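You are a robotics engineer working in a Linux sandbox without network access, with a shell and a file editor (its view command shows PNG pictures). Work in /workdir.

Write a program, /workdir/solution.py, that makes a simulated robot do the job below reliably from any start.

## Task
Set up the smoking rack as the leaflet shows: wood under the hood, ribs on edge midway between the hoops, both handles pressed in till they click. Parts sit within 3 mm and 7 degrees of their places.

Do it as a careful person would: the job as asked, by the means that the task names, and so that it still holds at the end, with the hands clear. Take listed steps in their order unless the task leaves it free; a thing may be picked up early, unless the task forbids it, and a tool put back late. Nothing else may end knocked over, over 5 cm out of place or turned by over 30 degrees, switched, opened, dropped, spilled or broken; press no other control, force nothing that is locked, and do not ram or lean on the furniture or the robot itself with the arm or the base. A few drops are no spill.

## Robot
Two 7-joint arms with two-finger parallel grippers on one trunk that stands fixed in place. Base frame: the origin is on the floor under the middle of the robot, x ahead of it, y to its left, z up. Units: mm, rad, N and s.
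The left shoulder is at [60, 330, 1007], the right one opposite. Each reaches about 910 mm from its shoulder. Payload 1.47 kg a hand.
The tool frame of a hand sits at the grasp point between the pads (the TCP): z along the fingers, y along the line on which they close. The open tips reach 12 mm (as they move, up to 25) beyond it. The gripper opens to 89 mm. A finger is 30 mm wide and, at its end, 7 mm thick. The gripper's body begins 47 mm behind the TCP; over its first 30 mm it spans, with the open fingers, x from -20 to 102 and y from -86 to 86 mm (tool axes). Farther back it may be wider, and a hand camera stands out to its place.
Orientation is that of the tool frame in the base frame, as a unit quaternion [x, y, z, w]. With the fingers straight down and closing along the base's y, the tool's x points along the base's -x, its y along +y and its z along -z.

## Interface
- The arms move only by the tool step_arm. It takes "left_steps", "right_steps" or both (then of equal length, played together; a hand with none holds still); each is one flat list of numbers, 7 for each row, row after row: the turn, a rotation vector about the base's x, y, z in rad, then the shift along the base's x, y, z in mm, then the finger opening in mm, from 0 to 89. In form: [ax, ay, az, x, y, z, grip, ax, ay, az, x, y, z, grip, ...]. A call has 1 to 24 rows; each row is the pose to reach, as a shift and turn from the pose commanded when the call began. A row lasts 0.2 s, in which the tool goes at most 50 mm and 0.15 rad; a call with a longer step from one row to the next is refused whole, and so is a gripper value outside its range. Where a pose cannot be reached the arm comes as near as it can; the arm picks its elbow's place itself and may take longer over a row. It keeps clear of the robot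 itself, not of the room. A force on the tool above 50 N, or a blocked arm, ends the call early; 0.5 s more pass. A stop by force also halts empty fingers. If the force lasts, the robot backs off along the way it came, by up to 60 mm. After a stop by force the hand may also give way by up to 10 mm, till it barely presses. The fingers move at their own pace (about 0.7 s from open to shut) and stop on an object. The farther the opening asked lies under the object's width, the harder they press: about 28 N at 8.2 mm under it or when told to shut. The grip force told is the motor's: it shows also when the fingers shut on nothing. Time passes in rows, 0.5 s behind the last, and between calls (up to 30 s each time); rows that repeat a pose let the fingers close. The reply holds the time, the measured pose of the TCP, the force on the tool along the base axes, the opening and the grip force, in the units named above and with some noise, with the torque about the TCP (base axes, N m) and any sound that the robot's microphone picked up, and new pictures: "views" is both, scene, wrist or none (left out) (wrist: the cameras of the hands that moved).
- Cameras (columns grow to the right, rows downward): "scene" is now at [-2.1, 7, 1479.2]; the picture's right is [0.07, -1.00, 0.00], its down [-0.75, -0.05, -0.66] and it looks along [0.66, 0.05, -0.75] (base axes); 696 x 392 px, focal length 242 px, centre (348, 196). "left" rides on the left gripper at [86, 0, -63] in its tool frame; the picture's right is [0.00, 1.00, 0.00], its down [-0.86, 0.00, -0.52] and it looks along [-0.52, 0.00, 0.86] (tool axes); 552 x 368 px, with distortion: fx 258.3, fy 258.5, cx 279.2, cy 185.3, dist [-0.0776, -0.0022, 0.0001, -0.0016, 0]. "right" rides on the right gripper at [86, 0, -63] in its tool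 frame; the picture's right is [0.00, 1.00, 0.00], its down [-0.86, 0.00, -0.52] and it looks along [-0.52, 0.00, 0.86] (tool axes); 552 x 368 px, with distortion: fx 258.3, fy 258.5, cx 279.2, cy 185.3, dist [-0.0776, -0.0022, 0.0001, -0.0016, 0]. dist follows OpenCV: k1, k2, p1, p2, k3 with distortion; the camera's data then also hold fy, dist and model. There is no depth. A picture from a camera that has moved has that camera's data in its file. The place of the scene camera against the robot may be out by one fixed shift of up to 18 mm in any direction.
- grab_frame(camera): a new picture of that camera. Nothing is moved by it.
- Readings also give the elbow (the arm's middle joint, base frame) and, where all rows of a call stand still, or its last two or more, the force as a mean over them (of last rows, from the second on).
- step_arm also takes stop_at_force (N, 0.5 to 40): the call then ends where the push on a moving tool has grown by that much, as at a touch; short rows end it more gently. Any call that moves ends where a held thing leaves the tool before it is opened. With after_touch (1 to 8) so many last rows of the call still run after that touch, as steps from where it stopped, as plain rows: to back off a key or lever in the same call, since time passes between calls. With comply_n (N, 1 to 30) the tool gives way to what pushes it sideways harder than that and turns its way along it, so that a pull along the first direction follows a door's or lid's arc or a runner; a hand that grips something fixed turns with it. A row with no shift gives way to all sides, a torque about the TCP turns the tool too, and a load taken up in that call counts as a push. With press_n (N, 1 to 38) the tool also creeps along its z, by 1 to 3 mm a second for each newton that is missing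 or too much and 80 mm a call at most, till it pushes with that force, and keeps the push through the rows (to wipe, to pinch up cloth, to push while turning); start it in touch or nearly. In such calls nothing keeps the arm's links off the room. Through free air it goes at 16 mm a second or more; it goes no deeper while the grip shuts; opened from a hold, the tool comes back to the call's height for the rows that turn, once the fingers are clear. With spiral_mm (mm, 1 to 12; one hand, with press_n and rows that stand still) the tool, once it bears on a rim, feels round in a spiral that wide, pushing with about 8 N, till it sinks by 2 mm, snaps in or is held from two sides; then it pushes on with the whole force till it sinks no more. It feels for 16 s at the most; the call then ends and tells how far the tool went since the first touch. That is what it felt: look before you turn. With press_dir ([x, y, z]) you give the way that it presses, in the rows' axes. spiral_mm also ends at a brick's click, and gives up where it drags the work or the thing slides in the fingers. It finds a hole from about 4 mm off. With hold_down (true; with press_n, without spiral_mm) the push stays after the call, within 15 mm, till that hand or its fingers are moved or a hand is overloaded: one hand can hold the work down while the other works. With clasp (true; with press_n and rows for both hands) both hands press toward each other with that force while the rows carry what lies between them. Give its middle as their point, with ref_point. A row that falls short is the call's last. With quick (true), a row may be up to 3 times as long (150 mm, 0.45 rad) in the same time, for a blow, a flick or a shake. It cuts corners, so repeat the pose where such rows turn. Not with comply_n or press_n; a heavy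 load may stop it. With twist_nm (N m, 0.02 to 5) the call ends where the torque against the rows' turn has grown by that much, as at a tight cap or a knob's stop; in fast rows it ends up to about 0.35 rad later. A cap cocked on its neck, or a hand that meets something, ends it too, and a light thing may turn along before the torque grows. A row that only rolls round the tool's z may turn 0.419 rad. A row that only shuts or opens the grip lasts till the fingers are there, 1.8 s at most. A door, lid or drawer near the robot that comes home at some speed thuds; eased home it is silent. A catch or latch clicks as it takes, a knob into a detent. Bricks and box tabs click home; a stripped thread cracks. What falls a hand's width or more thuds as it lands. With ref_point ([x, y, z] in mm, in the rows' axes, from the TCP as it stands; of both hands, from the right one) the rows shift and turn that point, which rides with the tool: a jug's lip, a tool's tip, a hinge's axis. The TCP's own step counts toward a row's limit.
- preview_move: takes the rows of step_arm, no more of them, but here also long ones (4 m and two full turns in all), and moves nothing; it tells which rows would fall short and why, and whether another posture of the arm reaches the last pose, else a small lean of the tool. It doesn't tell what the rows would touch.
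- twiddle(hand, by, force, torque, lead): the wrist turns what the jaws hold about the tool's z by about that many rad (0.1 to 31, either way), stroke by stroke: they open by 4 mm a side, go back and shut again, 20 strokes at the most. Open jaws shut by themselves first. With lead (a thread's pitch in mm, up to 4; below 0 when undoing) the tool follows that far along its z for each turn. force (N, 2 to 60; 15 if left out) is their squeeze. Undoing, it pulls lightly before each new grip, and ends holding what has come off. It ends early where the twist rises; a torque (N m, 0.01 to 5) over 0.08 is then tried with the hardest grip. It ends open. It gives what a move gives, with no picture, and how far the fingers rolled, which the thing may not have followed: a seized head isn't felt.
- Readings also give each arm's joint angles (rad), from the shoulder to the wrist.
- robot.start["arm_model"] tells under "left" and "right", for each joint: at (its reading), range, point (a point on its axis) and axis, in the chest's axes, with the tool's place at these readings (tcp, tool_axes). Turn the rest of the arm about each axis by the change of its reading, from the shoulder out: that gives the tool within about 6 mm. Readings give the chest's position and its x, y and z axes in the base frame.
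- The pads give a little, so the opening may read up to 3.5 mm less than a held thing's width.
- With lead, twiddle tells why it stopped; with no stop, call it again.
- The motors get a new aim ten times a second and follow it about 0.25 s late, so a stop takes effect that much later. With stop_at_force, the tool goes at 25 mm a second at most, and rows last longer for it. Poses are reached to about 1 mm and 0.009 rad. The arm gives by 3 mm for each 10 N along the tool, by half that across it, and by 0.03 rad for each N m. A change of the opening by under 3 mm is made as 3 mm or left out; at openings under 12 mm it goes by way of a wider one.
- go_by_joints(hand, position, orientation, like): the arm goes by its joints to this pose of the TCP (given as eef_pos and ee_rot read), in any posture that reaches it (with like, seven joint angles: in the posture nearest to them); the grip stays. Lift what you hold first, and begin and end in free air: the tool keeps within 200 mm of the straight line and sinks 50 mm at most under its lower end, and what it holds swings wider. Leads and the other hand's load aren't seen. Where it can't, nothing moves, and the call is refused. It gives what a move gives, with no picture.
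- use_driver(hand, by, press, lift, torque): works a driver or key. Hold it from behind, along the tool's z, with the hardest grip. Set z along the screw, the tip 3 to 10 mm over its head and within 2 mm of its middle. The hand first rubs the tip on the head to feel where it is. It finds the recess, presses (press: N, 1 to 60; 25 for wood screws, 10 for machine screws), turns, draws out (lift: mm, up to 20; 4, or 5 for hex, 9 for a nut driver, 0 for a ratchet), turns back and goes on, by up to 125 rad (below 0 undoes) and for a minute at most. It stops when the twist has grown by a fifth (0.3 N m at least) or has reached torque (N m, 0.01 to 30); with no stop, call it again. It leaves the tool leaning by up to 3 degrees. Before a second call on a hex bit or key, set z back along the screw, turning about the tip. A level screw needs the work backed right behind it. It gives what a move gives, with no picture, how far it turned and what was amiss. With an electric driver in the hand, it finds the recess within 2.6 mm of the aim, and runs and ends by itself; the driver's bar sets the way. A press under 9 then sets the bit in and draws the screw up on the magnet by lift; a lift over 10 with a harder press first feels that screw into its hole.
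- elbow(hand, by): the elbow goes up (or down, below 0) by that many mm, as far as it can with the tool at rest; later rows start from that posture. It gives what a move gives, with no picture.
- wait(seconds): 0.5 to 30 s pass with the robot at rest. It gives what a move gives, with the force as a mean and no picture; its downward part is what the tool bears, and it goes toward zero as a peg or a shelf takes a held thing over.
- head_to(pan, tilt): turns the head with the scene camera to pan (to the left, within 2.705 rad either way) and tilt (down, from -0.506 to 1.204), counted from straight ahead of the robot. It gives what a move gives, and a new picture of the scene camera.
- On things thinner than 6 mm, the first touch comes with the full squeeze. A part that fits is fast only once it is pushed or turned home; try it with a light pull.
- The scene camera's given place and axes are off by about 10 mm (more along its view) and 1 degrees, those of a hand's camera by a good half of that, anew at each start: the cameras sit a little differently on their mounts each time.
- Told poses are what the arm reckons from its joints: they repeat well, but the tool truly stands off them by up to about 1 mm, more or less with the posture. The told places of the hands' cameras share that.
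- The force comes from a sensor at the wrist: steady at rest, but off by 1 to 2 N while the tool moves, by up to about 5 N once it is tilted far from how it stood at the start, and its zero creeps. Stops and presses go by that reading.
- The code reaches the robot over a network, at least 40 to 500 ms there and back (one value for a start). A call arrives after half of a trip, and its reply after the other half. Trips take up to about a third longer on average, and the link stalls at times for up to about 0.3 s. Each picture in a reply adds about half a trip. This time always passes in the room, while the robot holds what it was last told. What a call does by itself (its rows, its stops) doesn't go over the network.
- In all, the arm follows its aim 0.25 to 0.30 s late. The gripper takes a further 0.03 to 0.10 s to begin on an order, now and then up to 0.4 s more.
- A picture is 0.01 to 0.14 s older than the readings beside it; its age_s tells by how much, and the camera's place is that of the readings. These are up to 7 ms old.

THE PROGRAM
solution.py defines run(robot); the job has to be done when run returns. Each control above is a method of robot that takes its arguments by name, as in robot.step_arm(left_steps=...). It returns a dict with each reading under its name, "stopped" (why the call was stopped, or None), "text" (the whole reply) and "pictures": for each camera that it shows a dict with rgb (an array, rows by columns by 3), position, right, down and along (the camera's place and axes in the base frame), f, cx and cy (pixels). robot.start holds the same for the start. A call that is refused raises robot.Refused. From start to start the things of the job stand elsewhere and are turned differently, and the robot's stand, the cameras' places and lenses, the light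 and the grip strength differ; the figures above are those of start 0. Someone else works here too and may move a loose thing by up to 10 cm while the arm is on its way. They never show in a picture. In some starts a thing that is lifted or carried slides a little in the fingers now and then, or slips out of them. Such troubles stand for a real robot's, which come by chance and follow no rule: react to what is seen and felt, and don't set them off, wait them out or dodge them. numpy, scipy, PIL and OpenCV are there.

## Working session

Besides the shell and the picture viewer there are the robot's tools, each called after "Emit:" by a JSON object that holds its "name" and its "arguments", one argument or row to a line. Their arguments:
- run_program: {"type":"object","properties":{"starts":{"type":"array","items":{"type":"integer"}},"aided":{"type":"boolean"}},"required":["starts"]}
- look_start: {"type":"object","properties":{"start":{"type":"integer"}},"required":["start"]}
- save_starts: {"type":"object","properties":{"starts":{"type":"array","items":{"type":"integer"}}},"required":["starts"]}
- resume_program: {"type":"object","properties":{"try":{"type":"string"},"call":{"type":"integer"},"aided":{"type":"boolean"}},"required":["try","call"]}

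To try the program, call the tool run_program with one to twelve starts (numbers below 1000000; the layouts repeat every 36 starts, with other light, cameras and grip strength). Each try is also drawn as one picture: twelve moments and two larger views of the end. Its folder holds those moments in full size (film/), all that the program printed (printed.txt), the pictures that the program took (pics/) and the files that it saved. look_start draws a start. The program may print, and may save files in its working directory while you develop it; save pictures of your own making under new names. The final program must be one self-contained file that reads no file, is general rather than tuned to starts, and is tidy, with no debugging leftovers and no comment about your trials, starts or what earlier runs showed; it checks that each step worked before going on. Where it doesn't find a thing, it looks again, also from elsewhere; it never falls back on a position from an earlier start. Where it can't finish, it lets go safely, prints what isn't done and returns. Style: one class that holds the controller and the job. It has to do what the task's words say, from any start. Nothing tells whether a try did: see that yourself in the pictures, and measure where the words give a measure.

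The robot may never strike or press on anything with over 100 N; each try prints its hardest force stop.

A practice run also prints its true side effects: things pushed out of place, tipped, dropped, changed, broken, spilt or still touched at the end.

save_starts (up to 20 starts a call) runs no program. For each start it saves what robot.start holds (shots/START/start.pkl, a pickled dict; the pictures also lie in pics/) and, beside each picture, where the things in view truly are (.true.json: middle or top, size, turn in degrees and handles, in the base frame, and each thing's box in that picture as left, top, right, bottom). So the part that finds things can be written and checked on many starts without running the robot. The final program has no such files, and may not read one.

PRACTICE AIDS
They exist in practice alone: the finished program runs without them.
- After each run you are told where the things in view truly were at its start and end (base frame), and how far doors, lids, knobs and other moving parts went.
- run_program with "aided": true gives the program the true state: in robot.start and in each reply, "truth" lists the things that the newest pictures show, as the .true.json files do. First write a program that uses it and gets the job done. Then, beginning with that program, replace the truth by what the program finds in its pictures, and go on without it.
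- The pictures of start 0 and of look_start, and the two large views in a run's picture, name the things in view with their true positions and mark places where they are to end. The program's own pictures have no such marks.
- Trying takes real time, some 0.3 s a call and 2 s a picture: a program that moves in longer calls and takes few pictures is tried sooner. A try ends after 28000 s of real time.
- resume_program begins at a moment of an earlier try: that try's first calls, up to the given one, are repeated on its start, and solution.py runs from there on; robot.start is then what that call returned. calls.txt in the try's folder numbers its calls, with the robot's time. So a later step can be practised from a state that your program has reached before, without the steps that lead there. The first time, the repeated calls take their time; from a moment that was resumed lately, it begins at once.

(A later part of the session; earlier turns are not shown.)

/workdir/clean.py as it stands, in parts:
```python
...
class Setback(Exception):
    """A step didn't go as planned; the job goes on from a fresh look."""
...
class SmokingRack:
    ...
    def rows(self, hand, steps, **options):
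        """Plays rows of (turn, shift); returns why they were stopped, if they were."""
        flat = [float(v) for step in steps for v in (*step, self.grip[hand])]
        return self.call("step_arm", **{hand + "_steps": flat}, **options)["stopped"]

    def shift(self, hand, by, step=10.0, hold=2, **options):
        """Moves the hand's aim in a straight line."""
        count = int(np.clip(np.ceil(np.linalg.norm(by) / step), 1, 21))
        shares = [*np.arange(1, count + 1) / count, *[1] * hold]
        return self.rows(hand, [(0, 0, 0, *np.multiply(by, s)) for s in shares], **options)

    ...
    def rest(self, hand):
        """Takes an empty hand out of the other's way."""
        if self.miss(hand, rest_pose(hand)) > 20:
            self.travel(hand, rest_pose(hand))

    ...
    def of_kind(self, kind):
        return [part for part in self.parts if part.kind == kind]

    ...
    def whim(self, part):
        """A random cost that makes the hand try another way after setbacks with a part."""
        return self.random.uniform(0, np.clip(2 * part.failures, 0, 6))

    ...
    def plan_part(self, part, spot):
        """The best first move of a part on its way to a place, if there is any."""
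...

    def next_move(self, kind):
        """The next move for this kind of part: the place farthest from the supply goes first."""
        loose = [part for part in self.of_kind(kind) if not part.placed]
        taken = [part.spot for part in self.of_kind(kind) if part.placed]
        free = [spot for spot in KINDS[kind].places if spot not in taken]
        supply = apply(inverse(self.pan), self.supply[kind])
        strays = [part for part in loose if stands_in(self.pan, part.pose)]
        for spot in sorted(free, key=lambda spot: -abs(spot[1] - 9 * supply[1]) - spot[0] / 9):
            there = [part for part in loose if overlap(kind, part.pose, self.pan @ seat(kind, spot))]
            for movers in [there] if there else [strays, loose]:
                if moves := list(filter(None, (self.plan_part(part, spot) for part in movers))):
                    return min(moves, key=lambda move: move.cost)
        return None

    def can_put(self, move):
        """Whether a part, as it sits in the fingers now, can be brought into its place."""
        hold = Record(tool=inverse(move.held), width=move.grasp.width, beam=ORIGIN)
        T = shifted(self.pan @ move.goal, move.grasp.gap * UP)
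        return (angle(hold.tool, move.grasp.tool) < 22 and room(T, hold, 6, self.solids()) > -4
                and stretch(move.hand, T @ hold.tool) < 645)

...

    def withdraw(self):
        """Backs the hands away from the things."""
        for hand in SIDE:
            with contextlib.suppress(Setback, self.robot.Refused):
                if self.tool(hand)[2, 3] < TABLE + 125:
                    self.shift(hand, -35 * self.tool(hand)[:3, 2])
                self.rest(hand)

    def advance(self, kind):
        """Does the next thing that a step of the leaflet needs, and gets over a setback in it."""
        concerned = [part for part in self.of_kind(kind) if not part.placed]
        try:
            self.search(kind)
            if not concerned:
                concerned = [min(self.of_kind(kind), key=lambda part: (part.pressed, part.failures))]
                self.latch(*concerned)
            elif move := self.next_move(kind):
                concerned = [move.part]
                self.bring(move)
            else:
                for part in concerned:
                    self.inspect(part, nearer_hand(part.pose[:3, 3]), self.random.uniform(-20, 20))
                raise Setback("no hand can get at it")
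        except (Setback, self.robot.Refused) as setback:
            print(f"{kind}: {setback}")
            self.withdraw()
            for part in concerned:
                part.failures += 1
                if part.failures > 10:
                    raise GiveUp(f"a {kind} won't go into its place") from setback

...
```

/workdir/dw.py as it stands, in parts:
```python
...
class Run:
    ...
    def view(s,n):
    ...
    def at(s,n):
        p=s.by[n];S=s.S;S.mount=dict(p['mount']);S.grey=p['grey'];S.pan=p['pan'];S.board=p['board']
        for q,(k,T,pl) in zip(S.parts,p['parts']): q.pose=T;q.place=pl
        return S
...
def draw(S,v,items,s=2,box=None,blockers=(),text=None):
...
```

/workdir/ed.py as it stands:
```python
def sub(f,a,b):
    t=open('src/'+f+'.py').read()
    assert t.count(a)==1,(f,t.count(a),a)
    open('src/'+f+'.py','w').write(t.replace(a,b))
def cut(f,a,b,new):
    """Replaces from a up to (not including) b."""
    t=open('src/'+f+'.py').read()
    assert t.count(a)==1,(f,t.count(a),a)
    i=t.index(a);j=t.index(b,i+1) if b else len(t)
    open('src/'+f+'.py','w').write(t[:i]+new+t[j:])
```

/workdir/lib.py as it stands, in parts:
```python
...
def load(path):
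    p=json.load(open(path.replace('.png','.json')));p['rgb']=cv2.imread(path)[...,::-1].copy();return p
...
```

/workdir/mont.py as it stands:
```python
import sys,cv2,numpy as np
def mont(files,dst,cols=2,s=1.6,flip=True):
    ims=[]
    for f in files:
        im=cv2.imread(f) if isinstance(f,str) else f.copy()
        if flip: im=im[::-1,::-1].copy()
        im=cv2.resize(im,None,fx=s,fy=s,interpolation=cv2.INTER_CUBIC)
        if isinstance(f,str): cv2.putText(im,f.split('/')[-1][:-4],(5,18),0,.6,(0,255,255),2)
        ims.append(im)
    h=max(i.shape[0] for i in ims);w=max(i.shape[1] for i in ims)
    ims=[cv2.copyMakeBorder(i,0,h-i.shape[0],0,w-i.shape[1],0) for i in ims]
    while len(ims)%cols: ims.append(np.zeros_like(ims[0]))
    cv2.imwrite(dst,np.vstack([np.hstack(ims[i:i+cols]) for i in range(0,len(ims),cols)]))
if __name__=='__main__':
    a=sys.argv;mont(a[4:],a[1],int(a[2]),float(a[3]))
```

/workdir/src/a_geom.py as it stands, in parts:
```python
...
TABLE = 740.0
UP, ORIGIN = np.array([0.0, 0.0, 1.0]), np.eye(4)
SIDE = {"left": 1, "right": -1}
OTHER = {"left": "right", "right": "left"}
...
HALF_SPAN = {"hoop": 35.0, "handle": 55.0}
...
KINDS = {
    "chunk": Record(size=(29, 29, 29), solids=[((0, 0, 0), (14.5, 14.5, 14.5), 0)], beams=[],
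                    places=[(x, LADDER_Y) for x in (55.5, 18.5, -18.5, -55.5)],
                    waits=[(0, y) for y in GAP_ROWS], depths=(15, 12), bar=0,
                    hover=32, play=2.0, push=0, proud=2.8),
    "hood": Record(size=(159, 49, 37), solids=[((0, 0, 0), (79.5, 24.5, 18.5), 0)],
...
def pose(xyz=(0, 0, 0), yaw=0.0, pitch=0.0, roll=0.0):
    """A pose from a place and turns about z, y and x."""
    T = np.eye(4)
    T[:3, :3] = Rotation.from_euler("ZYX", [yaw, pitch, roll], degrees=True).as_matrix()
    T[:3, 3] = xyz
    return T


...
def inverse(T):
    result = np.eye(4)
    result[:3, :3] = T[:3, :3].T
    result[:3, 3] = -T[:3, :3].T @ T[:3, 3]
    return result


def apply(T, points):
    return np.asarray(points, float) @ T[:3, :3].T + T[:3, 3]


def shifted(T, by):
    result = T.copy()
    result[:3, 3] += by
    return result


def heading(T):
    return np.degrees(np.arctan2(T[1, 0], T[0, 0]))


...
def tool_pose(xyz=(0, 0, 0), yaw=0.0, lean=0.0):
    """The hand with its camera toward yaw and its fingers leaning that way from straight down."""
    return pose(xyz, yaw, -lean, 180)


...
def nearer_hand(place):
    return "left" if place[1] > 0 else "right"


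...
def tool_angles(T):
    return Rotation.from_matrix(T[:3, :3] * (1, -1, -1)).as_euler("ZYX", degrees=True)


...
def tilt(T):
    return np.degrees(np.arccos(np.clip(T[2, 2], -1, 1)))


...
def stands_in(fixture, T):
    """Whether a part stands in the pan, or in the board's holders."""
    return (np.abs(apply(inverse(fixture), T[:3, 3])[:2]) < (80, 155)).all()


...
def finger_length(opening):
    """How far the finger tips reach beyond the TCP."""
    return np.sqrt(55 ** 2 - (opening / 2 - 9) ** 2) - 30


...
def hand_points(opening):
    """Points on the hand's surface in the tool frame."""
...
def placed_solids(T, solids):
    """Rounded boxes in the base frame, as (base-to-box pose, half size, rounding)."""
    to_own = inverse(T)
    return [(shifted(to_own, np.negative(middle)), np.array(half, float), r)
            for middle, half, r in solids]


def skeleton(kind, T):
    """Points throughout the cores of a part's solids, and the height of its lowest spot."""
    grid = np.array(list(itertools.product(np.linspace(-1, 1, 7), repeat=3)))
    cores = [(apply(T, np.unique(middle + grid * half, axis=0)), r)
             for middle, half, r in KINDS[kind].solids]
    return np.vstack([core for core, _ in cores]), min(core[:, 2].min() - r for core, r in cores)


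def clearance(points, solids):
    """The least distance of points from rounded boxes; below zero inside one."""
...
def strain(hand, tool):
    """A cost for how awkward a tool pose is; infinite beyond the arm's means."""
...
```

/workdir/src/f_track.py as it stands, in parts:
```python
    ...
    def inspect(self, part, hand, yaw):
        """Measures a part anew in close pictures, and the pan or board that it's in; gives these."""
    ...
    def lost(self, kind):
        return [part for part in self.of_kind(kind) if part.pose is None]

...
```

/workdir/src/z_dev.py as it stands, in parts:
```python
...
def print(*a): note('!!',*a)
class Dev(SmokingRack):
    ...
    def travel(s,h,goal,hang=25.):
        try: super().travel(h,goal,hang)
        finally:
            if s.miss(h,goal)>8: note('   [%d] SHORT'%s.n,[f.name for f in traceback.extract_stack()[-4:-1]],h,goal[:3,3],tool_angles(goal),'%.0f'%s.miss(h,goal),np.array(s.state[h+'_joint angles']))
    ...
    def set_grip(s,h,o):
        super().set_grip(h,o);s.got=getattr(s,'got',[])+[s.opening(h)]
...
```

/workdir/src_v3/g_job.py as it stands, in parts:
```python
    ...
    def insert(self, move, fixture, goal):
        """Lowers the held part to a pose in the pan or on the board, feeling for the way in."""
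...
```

```bash
cd /workdir && ls runs | tail -14 && grep -n "" runs/024_start117/notes.txt | sed -n 1,70p
```

```text
020_start79
020_start80
021_start108
021_start109
021_start110
021_start111
022_start111
023_start111
024_start112
024_start113
024_start114
024_start115
024_start116
024_start117
1: claim[48] handle ['- far', '[-0.9  0.8  0. ] y1 t0/0']
2: claim[48] hoop ['[-0.7 -0.  -2.1] y0 t1/0', '[-0.9 -0.2 -1.6] y1 t1/0', '[-1.4 -0.1 -0.7] y1 t0/0', '[-0.5 -0.3 -2.4] y1 t1/0', '[-0.6 -0.9 -0.4] y0 t1/0']
3: claim[48] rib ['[0.4 0.9 0.4] y1 t0/0', '[ 1.2  0.7 -0.3] y1 t0/0', '[-0.9 -0.6 -0.1] y1 t0/0', '[-0.2  0.4 -0.5] y1 t0/0']
4: claim[48] hood ['[0.  1.  0.7] y1 t0/0']
5: claim[48] chunk ['[ 1.   0.3 -0.1] y-1 t24/27', '[ 0.5  0.6 -0.1] y-1 t20/23', '[ 1.  -1.3 -0.8] y1 t0/0', '[ 0.4  0.2 -0.4] y-0 t0/0']
6:survey [-0.5  0.6 -0. ] y-0 t0/0 [array([-2.4,  3.5,  0.5,  0.4,  0.4,  0.6]), array([ 2.1, -4. ,  0.7,  0.1,  0.2, -0.1])]
7:  locate[50] 2 chunk 0.71 2.0 0.97 [ 0.1  2.  -1.3] y0 t22/23  
8: PICK[52] chunk left - [-16.4 -39.8   2.8] depth 15 cost 1.6 [ 568.7 -184.1  757.7] -> (55.5, 103.0)
9:  still[57] chunk 0.82 [-0.3 -0.5 -0.3 -0.1  0.2 -0.5] 
10:  still[62] chunk 0.78 [-0.9 -0.5  0.  -0.1  0.3 -0.9] 
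11:  refit[68] in_hand pan 0.69 0.5 [-0.2 -0.4  0.1  0.1] [-0.7  0.2  0. ] y-0 t0/0
12:  inhand[71] chunk1 [ 0.1  0.   1.6  0.  -0.5  0. ] err [-0.5  0.6 -0.1] y1 t0/3 nominal [-0.6  0.6 -1.7] y1 t0/3 sc 0.42 0.56 rel [ 0.3  0.5 33.6] 0s
13:  feel[75] 1.3 [0.4 0.4 1.5]
14:  refit[83] inspect pan 0.51 1.5 [-0.2  0.2  0.  -0.2] [-0.9  0.4  0. ] y-0 t0/0
15:  locate[83] 2 chunk 0.78 1.2 0.97 [-0.1  0.7 -2.3] y-1 t0/0 [ 0.5 -0.4 -2.6] 
16:  locate[87] 2 chunk 0.70 2.0 0.98 [-0.8  0.3 -1.2] y-0 t0/0  
17: PICK[89] chunk left - [-46.3 -38.    0. ] depth 15 cost 2.0 [ 673.6 -169.2  762.8] -> (18.5, 103.0)
18:  still[96] chunk 0.78 [-0.2  0.1 -0.  -0.1 -0.  -0.1] 
19:  still[99] chunk 0.79 [-0.3  0.3 -0.  -0.1 -0.   0.1] 
20:  refit[105] in_hand pan 0.65 0.5 [ 0.5  0.4 -0.2  0.2] [-0.4  0.8 -0.1] y-0 t0/0
21:  inhand[108] chunk1 [-0.2  0.   1.7  0.  -0.2  0. ] err [-0.9  0.6 -0.2] y0 t0/0 nominal [-0.7  0.6 -1.9] y0 t0/0 sc 0.49 0.62 rel [-0.5  0.4 33.6] 0s
22:  feel[112] 1.5 [0.7 0.3 2.2]
23:  refit[120] inspect pan 0.58 1.6 [-0.2 -0.5 -0.2 -0.1] [-0.6  0.4 -0.3] y-0 t0/0
24:  locate[120] 2 chunk 0.71 1.2 0.97 [ 0.4  0.5 -2.2] y-0 t0/0 [ 0.7 -0.1 -2.1] 
25:  locate[126] 2 chunk 0.60 2.0 0.97 [ 0.5 -1.  -0.5] y1 t0/0  
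26: PICK[128] chunk right - [ 41.8 -48.   -0. ] depth 15 cost 3.9 [ 707.  -445.4  753.5] -> (-18.5, 103.0)
27:  still[136] chunk 0.80 [-0.7 -0.2 -0.1 -0.  -0.  -0.5] 
28:  still[139] chunk 0.78 [-0.5 -0.2  0.1  0.   0.  -0.6] 
29:  refit[147] in_hand pan 0.62 0.5 [ 0.6 -0.6  0.5 -0. ] [ 0.  -0.2  0.2] y-0 t0/0
30:  inhand[150] chunk1 [-0.4  0.  -4.5  0.  -0.1  0. ] err [-0.8  0.  -4.1] y0 t0/3 nominal [-0.4  0.   0.5] y0 t0/3 sc 0.18 0.41 rel [-1.1  1.4 27.5] 0s
31:  feel[154] -0.5 [-2.3  3.   3. ]
32:  refit[162] inspect pan 0.58 1.6 [ 0.   0.2  0.1 -0. ] [ 0.  -0.   0.3] y-0 t0/0
33:  locate[162] 2 chunk 0.62 1.2 0.97 [ 1.  -0.1 -0.6] y0 t0/0 [ 0.7  0.  -1.2] 
34:  locate[166] 2 chunk 0.71 2.0 0.98 [0.4 0.  0.3] y-0 t25/27  
35: PICK[168] chunk right - [-46.3 -35.3  31.7] depth 15 cost 4.3 [ 762.3 -408.2  759.3] -> (-55.5, 103.0)
36:  still[176] chunk 0.23 [-0.9 -0.6 -0.1 -0.   0.  -1.1] 
37:  still[179] chunk 0.33 [-0.4 -0.8 -0.1  0.   0.  -0.5] 
38:   [182] move travel None stopped in row 2 (right hand): the held thing left the tool; the commanded pose is now the measured one
39:   [182] SHORT ['deliver', 'put', 'put'] right [651.7 153.3 818.6] [  0.8 -37.9  -0.2] 582 [-0.4  0.6  0.3  1.9 -0.  -0.1  0.4]
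40:!! chunk: the arm was stopped on its way
41:  refit[186] search pan 0.62 0.5 [-0.  -0.4 -0.3  0.1] [ 0.  -0.4 -0. ] y-0 t0/0
42: claim[192] chunk ['[ 0.9  0.9 -0.8] y1 t0/0']
43:  locate[194] 2 chunk 0.59 1.7 0.98 [ 0.7  0.5 -0.8] y1 t0/0  
44:!! chunk: no hand can get at it
45:  locate[199] 2 chunk 0.70 1.5 0.98 [ 0.7  0.7 -0.4] y1 t0/0  
46:!! chunk: no hand can get at it
47:  locate[205] 2 chunk 0.68 1.7 0.98 [ 0.8  0.8 -0.3] y1 t0/0  
48:!! chunk: no hand can get at it
49:  locate[210] 2 chunk 0.65 1.6 0.98 [ 0.8  0.8 -0.3] y1 t0/0  
50:!! chunk: no hand can get at it
51:  locate[215] 2 chunk 0.67 1.6 0.98 [ 0.5  0.7 -0.2] y1 t0/0  
52:!! chunk: no hand can get at it
53:  locate[221] 2 chunk 0.65 1.8 0.98 [ 0.6  0.7 -0.3] y1 t0/0  
54:!! chunk: no hand can get at it
55:  locate[228] 2 chunk 0.72 1.6 0.98 [ 0.6  0.8 -0.6] y1 t0/0  
56:!! chunk: no hand can get at it
57:  locate[234] 2 chunk 0.63 1.5 0.98 [ 0.8  0.4 -0.2] y1 t0/0  
58:!! chunk: no hand can get at it
59:  locate[240] 2 chunk 0.69 1.5 0.98 [ 0.9  0.4 -0.8] y0 t0/0  
60:!! chunk: no hand can get at it
61:  locate[245] 2 chunk 0.67 1.6 0.98 [0.5 0.8 0.1] y1 t0/0  
62:!! chunk: no hand can get at it
63:!! Stopped, as a chunk won't go into its place.
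64:!! Not done: chunk, hood, hoop, rib, handle.
65:END t 399.0 calls 248 pics 72 real 957
```

```bash
cd /workdir && cat t18.py; cat rep.py; ls runs/024_start117 runs/024_start117/film
```

```text
from dw import *
start=pickle.load(open(glob.glob('shots/*/start.pkl')[0],'rb'))
for run,n0,kind in (('020_start102',818,'handle'),('020_start107',286,'hoop'),('020_start77',419,'hoop')):
    R=Run(run);ns=[n for n in R.by if n>=n0][:2];S=R.at(n0);views=[R.view(n) for n in ns];S.robot.start=start;S.state=dict(start)
    f='/tmp/%s.pkl'%run
    try: T=pickle.load(open(f,'rb'))
    except OSError:
        T=max(S.hunt_fallen(kind,views,S.solids()),key=merit).pose;pickle.dump(T,open(f,'wb'))
    part=S.lost(kind)[0];part.pose=T;t0=time.time();m=S.plan_part(part,views[0].p['spot'])
    print(run,T[:3,3],tilt(T),'%.1fs'%(time.time()-t0))
    if not m: print('no move');continue
    tool=m.source@m.grasp.tool;print('  pick',m.hand,m.fallen,'cost %.1f'%m.cost,tool[:3,3],tool_angles(tool),m.grasp.width,m.grasp.depth,m.spare,'tip',apply(m.grasp.tool,25*UP),'out',S.way_out(m,16));part.pose=None
    while m.goal is None:
        t0=time.time();p=S.plan_handover(m);a,b=m.hand,OTHER[m.hand]
        print('  ->',b,'tip',apply(p.grasp.tool,25*UP),'z',p.grasp.tool[:3,2],'cost %.1f'%p.grasp.cost,p.goal is not None,'%.1fs'%(time.time()-t0))
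        for h,g in ((a,p.giving),(b,p.grasp)): q=S.posture(h,p.pose@g.tool);print('       ',h,(p.pose@g.tool)[:3,2],q.x,'%.0f'%q.cost,q.fun[:6])
        m.hand,m.grasp,m.goal=b,p.grasp,p.goal
"""Short report on runs: only what is unusual."""
import sys,glob,re,numpy as np
import os;LIM=int(os.environ.get('LIM',60));K=os.environ.get('K','');N=int(os.environ.get('N',0))
def arr(t): return [np.array(a.split(),float) for a in re.findall(r'\[([-\d. ]+ [-\d. ]+)\]',t)]
for pat in sys.argv[1:]:
  for d in sorted(glob.glob(f'runs/{pat}*')):
    L=open(d+'/notes.txt').read().split('\n');print('==',d[5:],L[-2]);pick=kind='';feels=[];out=[];n=0
    for l in L:
        w=l.split();show=False
        if not w: continue
        if m:=re.search(r'\[(\d+)\]',w[0]): n=int(m[1])
        if not w[0].startswith(('feel','inhand','refit','press')) and feels:
            if len(feels)>1 and K in kind and n>=N: print('     ',pick,'feels',*feels)
            feels=[]
        A=arr(l)
        if w[0].startswith('PICK'): pick=' '.join(w[:4]);kind=w[1];show=w[3] in('FALLEN','NEAR');w=w[:w.index('->')]
        elif w[0].startswith('feel'): feels.append(w[1])
        elif w[0]=='!!': show='set up' not in l and 'dropped' not in l
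        elif w[0].startswith('claim'): show='None' in l or 'far' in l or any(np.abs(a).max()>3 for a in A)
        elif w[0]=='survey': show=np.abs(A[0]).max()>1.8 if A else False
        elif w[0].startswith('locate'): show='BAD' in l or 'far' in l or float(w[3])<.38 or any(np.abs(a*(1,1,.6)).max()>2.5 for a in A[:1]) or len(A)>1 and (np.hypot(*A[1][:2])>1.8 or A[1][2]>4)
        elif w[0].startswith('still'): show='ALARM' in l or float(w[2])<.26 or np.abs(A[0]).max()>3.5
        elif w[0].startswith('inhand'): show=len(A)>3 and (np.abs(A[1][:2]).max()>2.6 or abs(A[1][2])>4);w=w[:w.index('rel')]
        elif w[0].startswith('refit'): show=float(w[3])<.4 or np.abs(A[0]).max()>2.5 or len(A)>1 and np.abs(A[1]).max()>2.5
        elif w[0].startswith('press'): show=w[1]=='38' or 'stopped' in l
        elif w[0].startswith('squeeze'): show='False' in l
        elif w[0].startswith('air'): show=len(A)<2 or np.abs(A[1]).max()>3 or np.abs(A[0]).max()>12
        elif w[0].startswith('['): show=not l.rstrip().endswith(('press press snap None','thud None'))
        elif w[0]!='END': show=True
        if show and len(out)<LIM and K in kind and n>=N: out.append(1);print('  ',' '.join(w).replace('; the commanded pose is now the measured one','')[:170])
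runs/024_start117:
calls.txt
film
film.png
log.pkl
notes.txt
pics
printed.txt
solution.py

runs/024_start117/film:
00_0s.png
01_20s.png
02_53s.png
03_71s.png
04_118s.png
05_139s.png
06_173s.png
07_209s.png
08_249s.png
09_294s.png
10_347s.png
11_399s.png
```

```bash
cd /workdir && cat > t28.py <<'E'
from dw import *
R=Run('024_start117');ns=[n for n in R.by if n>=193][:3];S=R.at(ns[2])
ims=[draw(S,R.view(n),[(q.kind,q.pose) for q in S.parts if q.kind in('rib','chunk')],s=1.5) for n in ns[:2]]
cv2.imwrite('v/a.png',np.hstack(ims))
for q in S.parts: print(q.kind,q.pose[:3,3],'%.0f'%heading(q.pose))
print(S.pan[:3,3],heading(S.pan),S.board[:3,3])
E
python3 t28.py
```

```text
chunk [ 783.8 -386.6  763.2] -12
chunk [770.6 154.  756.6] 1
chunk [696.8 153.3 758.1] -2
chunk [733.8 153.7 757.1] 1
hood [611.  359.1 768.7] 89
hoop [732.3 396.  772.9] -2
hoop [730.1 323.9 773.4] -1
hoop [727.6 252.  774.3] -1
hoop [731.5 359.7 772.6] -1
hoop [729.3 287.1 774.6] -2
rib [ 761.6 -215.1  779.4] -9
rib [ 748.2 -352.4  778.7] -3
rib [ 758.9 -304.6  778.9] -6
rib [573.4 -84.  768.5] 61
handle [734.7 481.9 793.9] -1
handle [733.1 437.8 794. ] -1
[716.   50.6 740. ] 0.8197358374389084 [731.5 366.9 740.4]
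```

View /workdir/v/a.png

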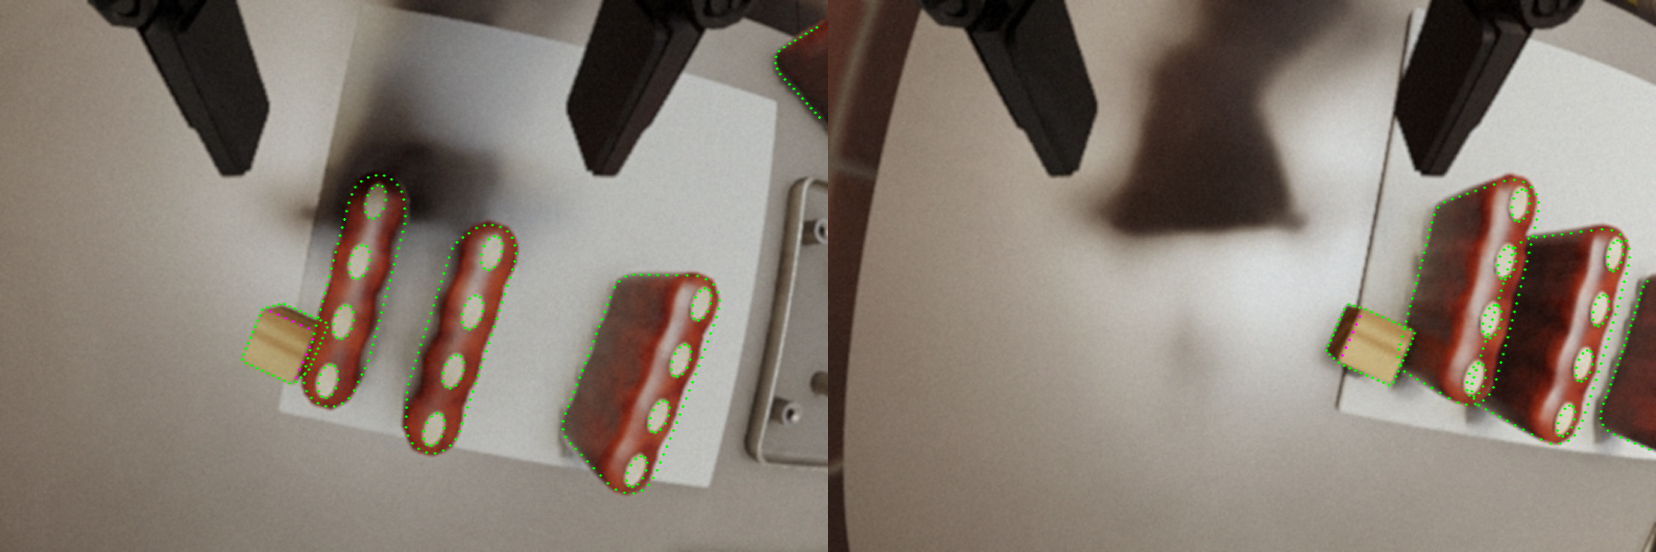

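```bash
cd /workdir && cp -r src src_v4 && cat > /tmp/p.py <<'E'
import sys;sys.path.insert(0,'/workdir')
from ed import *
sub('c_plan','''    def can_put(self, move):''','''    def plan_shove(self, part):
        """How shut finger tips can push a part that no hand can take to where one can, if at all."""
        kind, solids, spot = part.kind, self.solids(part), self.free_places(part.kind)[0]
        (core, lowest), own = skeleton(kind, part.pose), placed_solids(part.pose, KINDS[kind].solids)
        middle = np.r_[part.pose[:2, 3], max(lowest, TABLE) + min(KINDS[kind].size[1] / 3, 8)]
        tight = min(clearance(core, solids), 5) - 1.5

        @functools.cache
        def gain(bearing, far):
            path = np.outer(np.arange(5, far + 1, 5), pose(yaw=bearing)[:3, 0])
            if min(clearance(core + by, solids) for by in path) < tight:
                return np.inf
            lying, part.pose = part.pose, shifted(part.pose, path[-1])
            move = 500 < part.pose[0, 3] < 850 and self.plan_part(part, spot)
            part.pose = lying
            return move.cost if move else np.inf

        tools = [tool_pose(yaw=yaw, lean=lean) @ pose(roll=roll) for yaw in range(-90, 91, 18)
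                 for lean in (10, 25, 40, 52) for roll in (-25, 0, 25)]
        tools = [shifted(T, middle - finger_length(0) * T[:3, 2] + 12 * abs(T[2, 0]) * UP) for T in tools]
        options = [(strain(hand, T) + far / 15 - 3 * T[:3, 2] @ pose(yaw=bearing)[:3, 0] + self.whim(part),
                    hand, T, bearing, far) for hand in SIDE for T in tools if strain(hand, T) < np.inf
                   for bearing in range(0, 360, 30) for far in (20, 40, 70)]
        for _, hand, T, bearing, far in sorted(options, key=lambda option: option[0]):
            way, points = pose(yaw=bearing)[:3, 0], apply(T, hand_points(0))
            touch = next((d for d in range(-120, 40, 4) if clearance(points + d * way, own) < 1), None)
            if touch is None:
                continue
            start, end = shifted(T, (touch - 8) * way), shifted(T, (touch + far) * way)
            swept = np.vstack([apply(start, hand_points(0) - back * UP) for back in (10, 25, 45)]
                              + [points + d * way for d in range(touch - 8, touch + far + 5, 5)])
            if (strain(hand, start) + strain(hand, end) < np.inf and clearance(swept, solids) > 2
                    and gain(bearing, far) < np.inf):
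                return Record(part=part, hand=hand, start=start, by=(far + 8) * way)
        return None

    def can_put(self, move):''')
sub('c_plan','''    def next_move(self, kind):
        """The next move for this kind of part: the place farthest from the supply goes first."""
        loose = [part for part in self.of_kind(kind) if not part.placed]
        taken = [part.spot for part in self.of_kind(kind) if part.placed]
        free = [spot for spot in KINDS[kind].places if spot not in taken]
        supply = apply(inverse(self.pan), self.supply[kind])
        strays = [part for part in loose if stands_in(self.pan, part.pose)]
        for spot in sorted(free, key=lambda spot: -abs(spot[1] - 9 * supply[1]) - spot[0] / 9):
''','''    def free_places(self, kind):
        """The places for a kind of part that are yet to be filled, the farthest from the supply first."""
        taken = [part.spot for part in self.of_kind(kind) if part.placed]
        supply = apply(inverse(self.pan), self.supply[kind])
        return sorted((spot for spot in KINDS[kind].places if spot not in taken),
                      key=lambda spot: -abs(spot[1] - 9 * supply[1]) - spot[0] / 9)

    def next_move(self, kind):
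        """The next move for this kind of part, if there is any."""
        loose = [part for part in self.of_kind(kind) if not part.placed]
        strays = [part for part in loose if stands_in(self.pan, part.pose)]
        for spot in self.free_places(kind):
''')
E
python3 /tmp/p.py; cat > t28.py <<'E'
from dw import *
start=pickle.load(open(glob.glob('shots/*/start.pkl')[0],'rb'))
R=Run('024_start117');ns=[n for n in R.by if n>=193][:3];S=R.at(ns[2]);S.robot.start=start;S.state=dict(start)
for q in S.parts: q.placed=bool(q.place);q.spot=q.place or None
S.supply={'chunk':np.array([700,-300,750.])}
part=S.parts[0];t0=time.time();print(S.plan_part(part,S.free_places('chunk')[0]),time.time()-t0)
for f in (0,1,2,3):
    part.failures=f;t0=time.time();s=S.plan_shove(part);print(s and (s.hand,s.start[:3,3],tool_angles(s.start),s.by),time.time()-t0)
E
python3 t28.py
```

```text
None 2.6379334926605225
('right', array([ 733.6, -396.9,  781.3]), array([  0., -40.,  25.]), array([48.,  0.,  0.])) 3.3407094478607178
('right', array([ 736.3, -397.9,  781.1]), array([ 36., -52.,  -0.]), array([48.,  0.,  0.])) 2.9329798221588135
('right', array([ 740.5, -402.1,  781.1]), array([ 54., -52.,  -0.]), array([48.,  0.,  0.])) 2.6588821411132812
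('right', array([ 739.1, -392.3,  781.7]), array([ 72., -25., -25.]), array([48.,  0.,  0.])) 2.626544952392578
```

```bash
cd /workdir && cat > t29.py <<'E'
from dw import *
start=pickle.load(open(glob.glob('shots/*/start.pkl')[0],'rb'))
kind=sys.argv[1];rng=np.random.default_rng(1);tot=[0,0,0]
for run in ('024_start112','024_start113','024_start114','024_start115','024_start116'):
    R=Run(run);ns=[p['n'] for p in R.log if p['move'] and R.S.parts[p['move'][0]].kind==kind and 'take_hold' in p['tag']]
    for i in range(int(sys.argv[2])):
        n=rng.choice(ns);S=R.at(n);S.robot.start=start;S.state=dict(start)
        for q in S.parts: q.placed=bool(q.place);q.spot=q.place or None
        part=S.parts[R.by[n]['move'][0]];S.supply={kind:part.pose[:3,3].copy()};o=part.pose.copy()
        for _ in range(500):
            s=rng.uniform(0,1)**3;c=(1-s)*o[:3,3]+s*S.pan[:3,3]+rng.normal(0,35,3)
            T=pose(c,rng.uniform(0,360) if kind!='rib' else heading(o)+rng.normal(0,20),roll=90*(kind in HALF_SPAN or kind!='chunk' and rng.random()<.5))
            fl=745 if stands_in(S.pan,T) else 750 if stands_in(S.board,T) or any(np.linalg.norm((q.pose-T)[:2,3])<60 and q.pose[2,3]>775 for q in S.of_kind('rib')) else 740
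            T[2,3]+=fl-skeleton(kind,T)[1]
            if clearance(skeleton(kind,T)[0],S.solids(part))>KINDS[kind].solids[0][2] and T[0,3]>480: break
        else: continue
        part.pose=T;t0=time.time();m=S.plan_part(part,S.free_places(kind)[0]);tot[0]+=1
        if not m:
            tot[1]+=1;s=S.plan_shove(part);tot[2]+=not s
            print(run,n,T[:3,3],'%.0f %.0f'%(heading(T),tilt(T)),apply(inverse(S.pan),T[:3,3]),s and (s.hand,tool_angles(s.start),s.by),'%.0fs'%(time.time()-t0),flush=True)
print(kind,tot)
E
(timeout 560 python3 t29.py chunk 25 > /tmp/a.txt 2>&1 &) ; timeout 560 python3 t29.py rib 14 > /tmp/b.txt 2>&1; sleep 5; cat /tmp/a.txt /tmp/b.txt
```

```text
024_start115 612 [ 794.5 -254.9  762. ] -11 90 [  75.6 -305.3   21.4] ('right', array([ 36., -25., -25.]), array([-48.,   0.,   0.])) 13s
rib [70, 1, 0]
```

```bash
cd /workdir && sleep 120; cat /tmp/a.txt; pgrep -f t29
```

```text
024_start116 165 [ 625.5 -384.3  754.5] 119 0 [ -46.7 -376.3   13.6] None 28s
chunk [125, 1, 1]
```

```bash
cd /workdir && cat > t28.py <<'E'
from dw import *
start=pickle.load(open(glob.glob('shots/*/start.pkl')[0],'rb'))
R=Run('024_start116');S=R.at(165);S.robot.start=start;S.state=dict(start)
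for q in S.parts: q.placed=bool(q.place);q.spot=q.place or None
for q in S.parts: print(q.kind,q.pose[:3,3],'%.0f'%heading(q.pose))
E
python3 t28.py
```

```text
chunk [ 593.8 -467.8  759. ] 22
chunk [719.   86.5 759.1] -8
chunk [756.   82.3 758.6] -8
chunk [792.1  76.5 758.4] -8
hood [620.7 308.  768.1] 81
hoop [723.6 186.9 773.4] -9
hoop [745.6 329.1 772.9] -9
hoop [739.9 293.8 773.6] -9
hoop [729.4 222.7 773.6] -9
hoop [734.4 257.6 772.9] -9
rib [ 569.4 -224.6  779.6] 20
rib [ 693.2 -297.1  779.1] -5
rib [ 681.5 -421.   779. ] -9
rib [ 687.3 -359.   779.4] -7
handle [758.8 414.2 793.8] -9
handle [752.2 370.5 794. ] -9
```

```bash
cd /workdir && cat > /tmp/p.py <<'E'
import sys;sys.path.insert(0,'/workdir')
from ed import *
sub('c_plan','tight = min(clearance(core, solids), 5) - 1.5','tight = np.clip(clearance(core, solids), -2, 5) - 1.5')
sub('c_plan','np.outer(np.arange(5, far + 1, 5)','np.outer(np.arange(0, far + 1, 5)')
sub('g_job','''    def withdraw(self):''','''    def unblock(self, parts):
        """Looks anew at parts that no hand can get at, and pushes one of them into the open."""
        for part in parts:
            self.inspect(part, nearer_hand(part.pose[:3, 3]), self.random.uniform(-20, 20))
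        if self.lost(parts[0].kind) or self.next_move(parts[0].kind):
            return
        if shove := next(filter(None, map(self.plan_shove, parts)), None):
            hand, part = shove.hand, shove.part
            self.rest(OTHER[hand])
            self.set_grip(hand, 0)
            self.travel(hand, shove.start @ pose(-50 * UP))
            self.move(hand, shove.start, step=5, hold=2, stop_at_force=4)
            self.shift(hand, -5 * UP, step=1.5, stop_at_force=3)
            self.shift(hand, 2.5 * UP)
            self.shift(hand, shove.by, step=3, stop_at_force=8)
            part.last, part.pose = part.pose[:3, 3] + shove.by, None

    def withdraw(self):''')
sub('g_job','''                for part in concerned:
                    self.inspect(part, nearer_hand(part.pose[:3, 3]), self.random.uniform(-20, 20))
                raise Setback("no hand can get at it")''','''                self.unblock(concerned)
                raise Setback("no hand could get at it")''')
E
python3 /tmp/p.py; cat > t30.py <<'E'
from dw import *
for d in sorted(glob.glob('runs/'+sys.argv[1]+'*')):
    R=Run(d[5:]);print(d);rows={}
    for p in R.log:
        t={x['name']:x for x in p['truth'] or []}
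        if 'smoke hood' in t and 'smoking pan' in t and p['parts'][4][2]:
            P=pose(t['smoking pan']['centre'],t['smoking pan']['yaw']+90)
            if P[:3,1]@p['pan'][:3,1]<0: P=P@pose(yaw=180)
            y=(np.array(t['smoke hood']['centre'])-P[:3,3])@p['pan'][:3,:3]
            rows.setdefault((R.S.parts[p['move'][0]].kind,p['spot'][1],'after' if 'inspect' in p['tag'] else 'in'),[]).append(y[:2]-(0,103))
    print('  ',' '.join('%s%d%s %s'%(k[0][:2],k[1],k[2][0],np.mean(v,0)) for k,v in rows.items()))
E
python3 t30.py 024; grep -h "locate.*hood" runs/024*/notes.txt
```

```text
runs/024_start112
   ho103a [-0.7  1. ] ho-114i [-0.5  0.6] ho-114a [-0.3 -0. ] ho-70i [-0.3 -0. ] ho-70a [ 0.3 -0. ] ho-26i [0.1 0.4] ho-26a [-0.1  1. ] ho18i [-0.1  0.6] ho18a [-0. -0.] ho62i [-0.3 -0. ] ho62a [0.3 1. ] ri40i [0.6 1. ] ri40a [0.6 1. ] ri-4i [0.5 1. ] ri-4a [0.5 1. ] ri-48i [0.5 1. ] ri-48a [0.5 1. ] ri-92i [0.5 1. ] ri-92a [0.5 1. ] ha-146i [0.6 1. ] ha-146a [0.5 1. ] ha146i [0.5 1. ] ha146a [-0.3  1. ]
runs/024_start113
   ho103a [0.  0.4] ho-114i [0.2 0.3] ho-114a [0.1 0.3] ho-70i [-0.1  0.3] ho-70a [-0.5  0.3] ho-26i [-0.5  0.5] ho-26a [-0.7  1.3] ho18i [-0.6  0.9] ho18a [0.3 0.2] ho62i [-0.1  0.3] ho62a [-0.2  1.3] ri40i [0.3 1.3] ri40a [0.4 1.3] ri-4i [0.4 1.3] ri-4a [0.4 1.3] ri-48i [0.4 1.3] ri-48a [0.4 1.3] ri-92i [0.4 1.3] ri-92a [0.4 1.3] ha-146i [0.5 1.3] ha-146a [0.3 1.3] ha146i [-0.2  1.3] ha146a [-0.6  1.4]
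runs/024_start114
   ho103a [0.  1.2] ho62i [0.1 0.8] ho62a [0.8 0.1] ho18i [0.5 0.2] ho18a [-0.1  0.2] ho-26i [-0.1  0.6] ho-26a [0.5 1.2] ho-70i [0.4 0.8] ho-70a [0.3 0.3] ho-114i [0.3 0.7] ho-114a [-0.3  1.3] ri-92i [-0.   1.3] ri-92a [0.1 1.3] ri-48i [0.1 1.3] ri-48a [0.2 1.3] ri-4i [0.1 1.3] ri-4a [0.2 1.3] ri40i [0.2 1.3] ri40a [0.2 1.3] ha146i [0.1 1.3] ha146a [0.1 1.3] ha-146i [-0.   1.3] ha-146a [0.1 1.3]
runs/024_start115
   ho103a [0.8 0.2] ho-114i [0.7 0.2] ho-114a [0.2 0.2] ho-70i [0.3 0.2] ho-70a [0.5 0.2] ho-26i [0.3 0.2] ho-26a [0.1 0.2] ho18i [0.1 0.2] ho18a [0.2 0.2] ho62i [-0.   0.2] ho62a [0.8 2.2] ri40i [1.3 2.2] ri40a [1.6 2.2] ri-4i [1.6 2.2] ri-4a [1.6 2.2] ri-48i [1.6 2.2] ri-48a [1.6 2.2] ri-92i [1.6 2.2] ri-92a [1.6 2.2] ha-146i [1.5 2.2] ha-146a [1.3 2.2] ha146i [1.2 2.2] ha146a [1.3 2.2]
runs/024_start116
   ho103a [-0.2 -0.1] ho-114i [-0.5  0.2] ho-114a [-0.9 -0.1] ho-70i [-0.7 -0. ] ho-70a [-0.5  0.1] ho-26i [-0.7  0.5] ho-26a [-1.   1.1] ho18i [-0.8  0.7] ho18a [-0.8  0.1] ho62i [-0.9  0.1] ho62a [-0.6  0.1] ri40i [-0.3  0.1] ri40a [-0.   0.1] ri-4i [-0.   0.1] ri-4a [0.  0.1] ri-48i [0.  0.1] ri-48a [0.  0.1] ri-92i [0.  0.1] ri-92a [0.  0.1] ha-146i [-0.   0.1] ha-146a [-0.2  0.1] ha146i [-0.4  0.1] ha146a [-0.2  0.1]
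runs/024_start117
   
  locate[207] 2 hood 0.70 2.0 1.00 [0.4 0.4 0.2] y-0 t0/0  
  locate[242] 2 hood 0.62 2.0 1.00 [ 0.1 -0.1 -0.5] y1 t0/0 [-0.1  0.1 -0.9] 
  locate[857] 2 hood 0.62 1.8 1.00 [-0.5  0.8 -0.4] y0 t0/0 [ 0.1  1.2 -0.9] 
  locate[204] 2 hood 0.73 2.0 1.00 [-0.8  0.4 -0.1] y-0 t0/0  
  locate[243] 2 hood 0.62 2.0 1.00 [ 0.2 -0.3  0. ] y-0 t0/0 [-0.1  0.2 -0.6] 
  locate[850] 2 hood 0.62 1.8 1.00 [ 0.7 -0.9 -0.2] y-0 t0/0 [ 0.1  0.6 -0.7] 
  locate[200] 2 hood 0.70 2.0 1.00 [-0.6  0.6 -0.2] y0 t0/0  
  locate[237] 2 hood 0.68 2.0 1.00 [ 0.9  0.3 -0. ] y0 t0/0 [ 0.5  0.6 -0.6] 
  locate[837] 2 hood 0.61 1.8 1.00 [-0.3 -0.4 -0. ] y0 t0/0 [ 0.2  0.9 -0.9] 
  locate[216] 2 hood 0.68 2.0 1.00 [-0.7 -1.3  0.4] y0 t0/0  
  locate[253] 2 hood 0.63 2.0 1.00 [-0.8  1.9  0.8] y-1 t0/0 [ 1.   0.1 -0.9] 
  locate[856] 2 hood 0.61 1.8 1.00 [-1.1  1.8  0.6] y-0 t0/0 [ 1.   1.8 -1.1] 
  locate[195] 2 hood 0.62 2.0 1.00 [0.6 0.6 0. ] y0 t0/0  
  locate[231] 2 hood 0.56 2.0 1.00 [-0.3  0.7 -0. ] y0 t0/0 [-0.4  0.2 -0.8] 
  locate[839] 2 hood 0.56 1.9 1.00 [-0.6  0.5 -0.2] y-0 t0/0 [-0.2  0.5 -0.9] 
```

```bash
cd /workdir && for s in 112 113 114 115 116; do grep -A18 "PICK.*hoop.*62.0)" runs/024_start$s/notes.txt | grep -v still | cut -c1-190 | head -12; echo; done
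```

```text
 PICK[505] hoop left - [ -6.9 -27.2  13.7] depth 15 cost 3.7 [755.4 336.5 773.7] -> (0, 62.0)
  refit[523] in_hand pan 0.75 0.4 [ 0.1 -0.5  0.4 -0.1] [-0.5 -0.1  0.5] y-0 t0/0
  inhand[530] hoop2 [ 0.8 -0.   0.5 -0.7 -0.3  0. ] err [-0.2  1.  -1.2] y0 t1/0 nominal [-1.1  1.3 -1.6] y0 t0/0 sc 0.74 0.75 rel [ 0.  -0.  36.4] 1s
  feel[534] 3.4 [ 1.   0.1 -0.9]
  press[535] 16 [ 0.6 -1.2 -2.2] [-2.   1.4 15.4] 
  press[536] 27.2 [ 0.4 -1.  -2.7] [-0.9  1.5 26.1] 
  press[537] 1 [-1.6  1.5 -2.5] [ 3.1 -0.5  1.2] 
  refit[538] in_hand pan 0.72 0.3 [-1.2  0.6 -0.2  0. ] [-0.7  0.5  0.2] y0 t0/0
  inhand[546] hoop2 [ 1.  -0.   0.6 -0.8 -0.3  0. ] err [ 0.2  0.7 -1.8] y-0 t1/1 nominal [-0.8  1.2 -2.4] y0 t1/1 sc 0.60 0.60 rel [-0.1  1.2 -2. ] 1s
  refit[554] inspect pan 0.67 1.1 [-0.3  0.5 -0.1  0.3] [0.  1.  0.2] y0 t0/0
  locate[554] 2 hoop 0.62 1.7 1.00 [-0.3  1.  -0.1] y0 t1/1 [ 0.   0.  -0.3] 
  locate[560] 2 rib 0.52 2.0 0.66 [0.3 0.9 0.3] y-0 t0/0  

 PICK[490] hoop left - [  0.3 -17.5  12.3] depth 15 cost 3.2 [673.  306.  773.9] -> (0, 62.0)
  refit[510] in_hand pan 0.81 0.4 [ 0.2  0.4 -0.1  0. ] [ 0.9 -0.3 -0.1] y0 t0/0
  inhand[517] hoop2 [ 0.7 -0.  -0.4  0.2 -0.1  0. ] err [ 0.  -0.7 -1. ] y0 t0/1 nominal [-0.7 -0.8 -0.6] y0 t0/1 sc 0.67 0.68 rel [ 0.6  0.6 36.2] 1s
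  feel[521] 6.9 [-0.4 -1.4 -4.2]
  press[522] 16 [ 0.4 -2.4 -1.9] [-1.3 -0.6 13.9] 
  press[523] 27.2 [ 0.  -2.9 -2.6] [-1.1  0.1 25.8] 
  press[524] 1 [-2.5  0.8 -2.6] [ 3.  -0.8  1. ] 
  refit[525] in_hand pan 0.69 0.3 [-1.9  0.5  0.2  0. ] [0.9 0.  0. ] y-1 t0/0
  inhand[533] hoop2 [ 0.6 -0.   0.5  0.  -0.1  0. ] err [ 1.5 -0.6 -1.7] y-1 t2/1 nominal [ 0.9 -0.5 -2.2] y-1 t1/1 sc 0.68 0.71 rel [ 0.1  0.5 -1.7] 1s
  refit[541] inspect pan 0.74 1.1 [-0.6 -0.5  0.1  0.4] [ 0.3 -0.4  0.1] y-0 t0/0
  locate[541] 2 hoop 0.66 1.6 1.00 [ 0.4 -1.3 -1.1] y-0 t1/1 [ 0.1  0.3 -1.2] 
  locate[547] 2 rib 0.52 2.0 0.71 [-0.2 -0.8  0.2] y-0 t0/0  

 PICK[247] hoop left - [  0.2 -38.3   0.3] depth 19 cost 1.7 [696.  289.5 774.6] -> (0, 62.0)
  refit[263] in_hand pan 0.76 0.7 [ 0.   0.1 -0.1 -0. ] [ 0.5  0.9 -0. ] y0 t0/0
  inhand[270] hoop2 [ 0.1  0.  -0.3  0.4  0.1  0. ] err [-1.  -1.1 -1.5] y0 t1/1 nominal [-1.  -1.2 -1.2] y0 t0/1 sc 0.48 0.49 rel [ 0.8 -0.3 36.5] 1s
  feel[274] 9.0 [ 1.9 -1.8 -0.6]
  press[275] 16 [-0.5 -2.7 -2.2] [-2.6  0.6 15.1] 
  press[276] 27.2 [-0.8 -2.9 -2.8] [-0.7  0.  26.2] 
  press[277] 1 [-1.7  1.2 -2.5] [ 3.4 -1.4  1.5] 
  refit[278] in_hand pan 0.80 0.5 [ 0.5 -0.4  0.1  0. ] [0.  0.5 0. ] y0 t0/0
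  inhand[286] hoop2 [ 0.5 -0.  -0.4  0.1  0.1 -0. ] err [-1.  -0.8 -2.4] y0 t1/1 nominal [-1.5 -0.9 -2.1] y0 t2/1 sc 0.42 0.48 rel [-0.6  0.6 -2.5] 1s
  refit[295] inspect pan 0.73 1.4 [ 0.9 -0.2  0.  -0.1] [0.9 0.4 0.1] y0 t0/0
  locate[295] 2 hoop 0.63 1.6 1.00 [-1.5 -1.  -1.1] y0 t0/0 [ 0.1 -0.3 -1.2] 
  refit[301] inspect board 0.84 1.4 [ 0.2 -0.  -0.1  0. ] 

 PICK[502] hoop left - [ -0.7 -17.8  12.2] depth 15 cost 3.1 [687.  380.1 774.1] -> (0, 62.0)
  refit[516] in_hand pan 0.74 0.4 [ 0.1  0.4 -0.1  0. ] [ 0.6 -1.2  1.1] y-1 t0/0
   [521] REFUSED go_by_joints ['side_view', 'travel', 'travel', 'swing', 'swing'] it found no way there; nothing moved
   [523] REFUSED go_by_joints ['travel', 'travel', 'swing', 'swing', 'swing'] it found no way there; nothing moved
   [525] REFUSED go_by_joints ['travel', 'swing', 'swing', 'swing', 'swing'] it found no way there; nothing moved
  inhand[531] hoop2 [ 0.5 -0.   0.3 -1.1 -0.1  0. ] err [ 0.9 -1.4 -0.4] y-1 t1/1 nominal [ 0.4 -0.9 -0.7] y-1 t0/1 sc 0.77 0.77 rel [ 1.1  0.9 35.6] 1s
  feel[535] 6.5 [ 1.2 -0.7 -2.7]
  press[536] 16 [-0.  -2.5 -1.9] [-1.8  0.4 15.3] 
  press[537] 27.2 [-0.2 -2.7 -2.5] [-2.2  0.3 26.6] 
  press[538] 1 [-3.1  0.8 -2.6] [2.  0.  1.6] 
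  refit[539] in_hand pan 0.65 0.3 [-2.   0.  -0.1  0. ] [ 0.7 -1.4  1. ] y-1 t0/0
   [542] REFUSED go_by_joints ['travel', 'travel', 'swing', 'swing', 'swing'] it found no way there; nothing moved

 PICK[499] hoop left - [-15.2 -27.8  13.5] depth 15 cost 3.8 [745.2 329.1 773.9] -> (0, 62.0)
  refit[513] in_hand pan 0.70 0.4 [-0.4  0.2  0.2 -0.1] [-0.5  0.6  0.4] y0 t0/0
  inhand[520] hoop2 [ 0.3 -0.   0.4 -0.8  0.   0. ] err [-0.7 -0.1 -0.8] y-1 t1/2 nominal [-1.   0.3 -1.2] y-1 t0/2 sc 0.76 0.77 rel [ 0.3 -2.  36.9] 1s
  feel[522] 9.2 [0.2 0.4 0. ]
  press[523] 16 [-0.3 -1.6 -1.8] [-3.5  2.3 15. ] 
  press[524] 27.2 [-0.8 -1.  -2.5] [-1.6  1.7 26.5] 
  press[525] 1 [-2.2  1.2 -2. ] [0.7 1.  2.5] 
  refit[526] in_hand pan 0.72 0.3 [-1.   0.3 -0.1  0. ] [-0.3  0.   0.4] y-1 t0/0
  inhand[539] hoop2 [ 0.6  0.   0.9 -0.9 -0.1  0. ] err [ 0.6  0.2 -1.3] y-0 t2/1 nominal [-0.   0.7 -2.2] y-0 t2/1 sc 0.67 0.69 rel [ 0.4 -0.2 -1.6] 1s
  refit[547] inspect pan 0.68 1.1 [ 0.1  0.1 -0.2  0.3] [-0.3  0.1  0.2] y-1 t0/0
  locate[547] 2 hoop 0.63 1.7 1.00 [-0.2  0.5 -0.7] y-0 t0/1 [-0.1  0.  -0.8] 
  locate[553] 2 rib 0.48 2.0 0.67 [-0.2  0.6  0.7] y1 t0/0  
```

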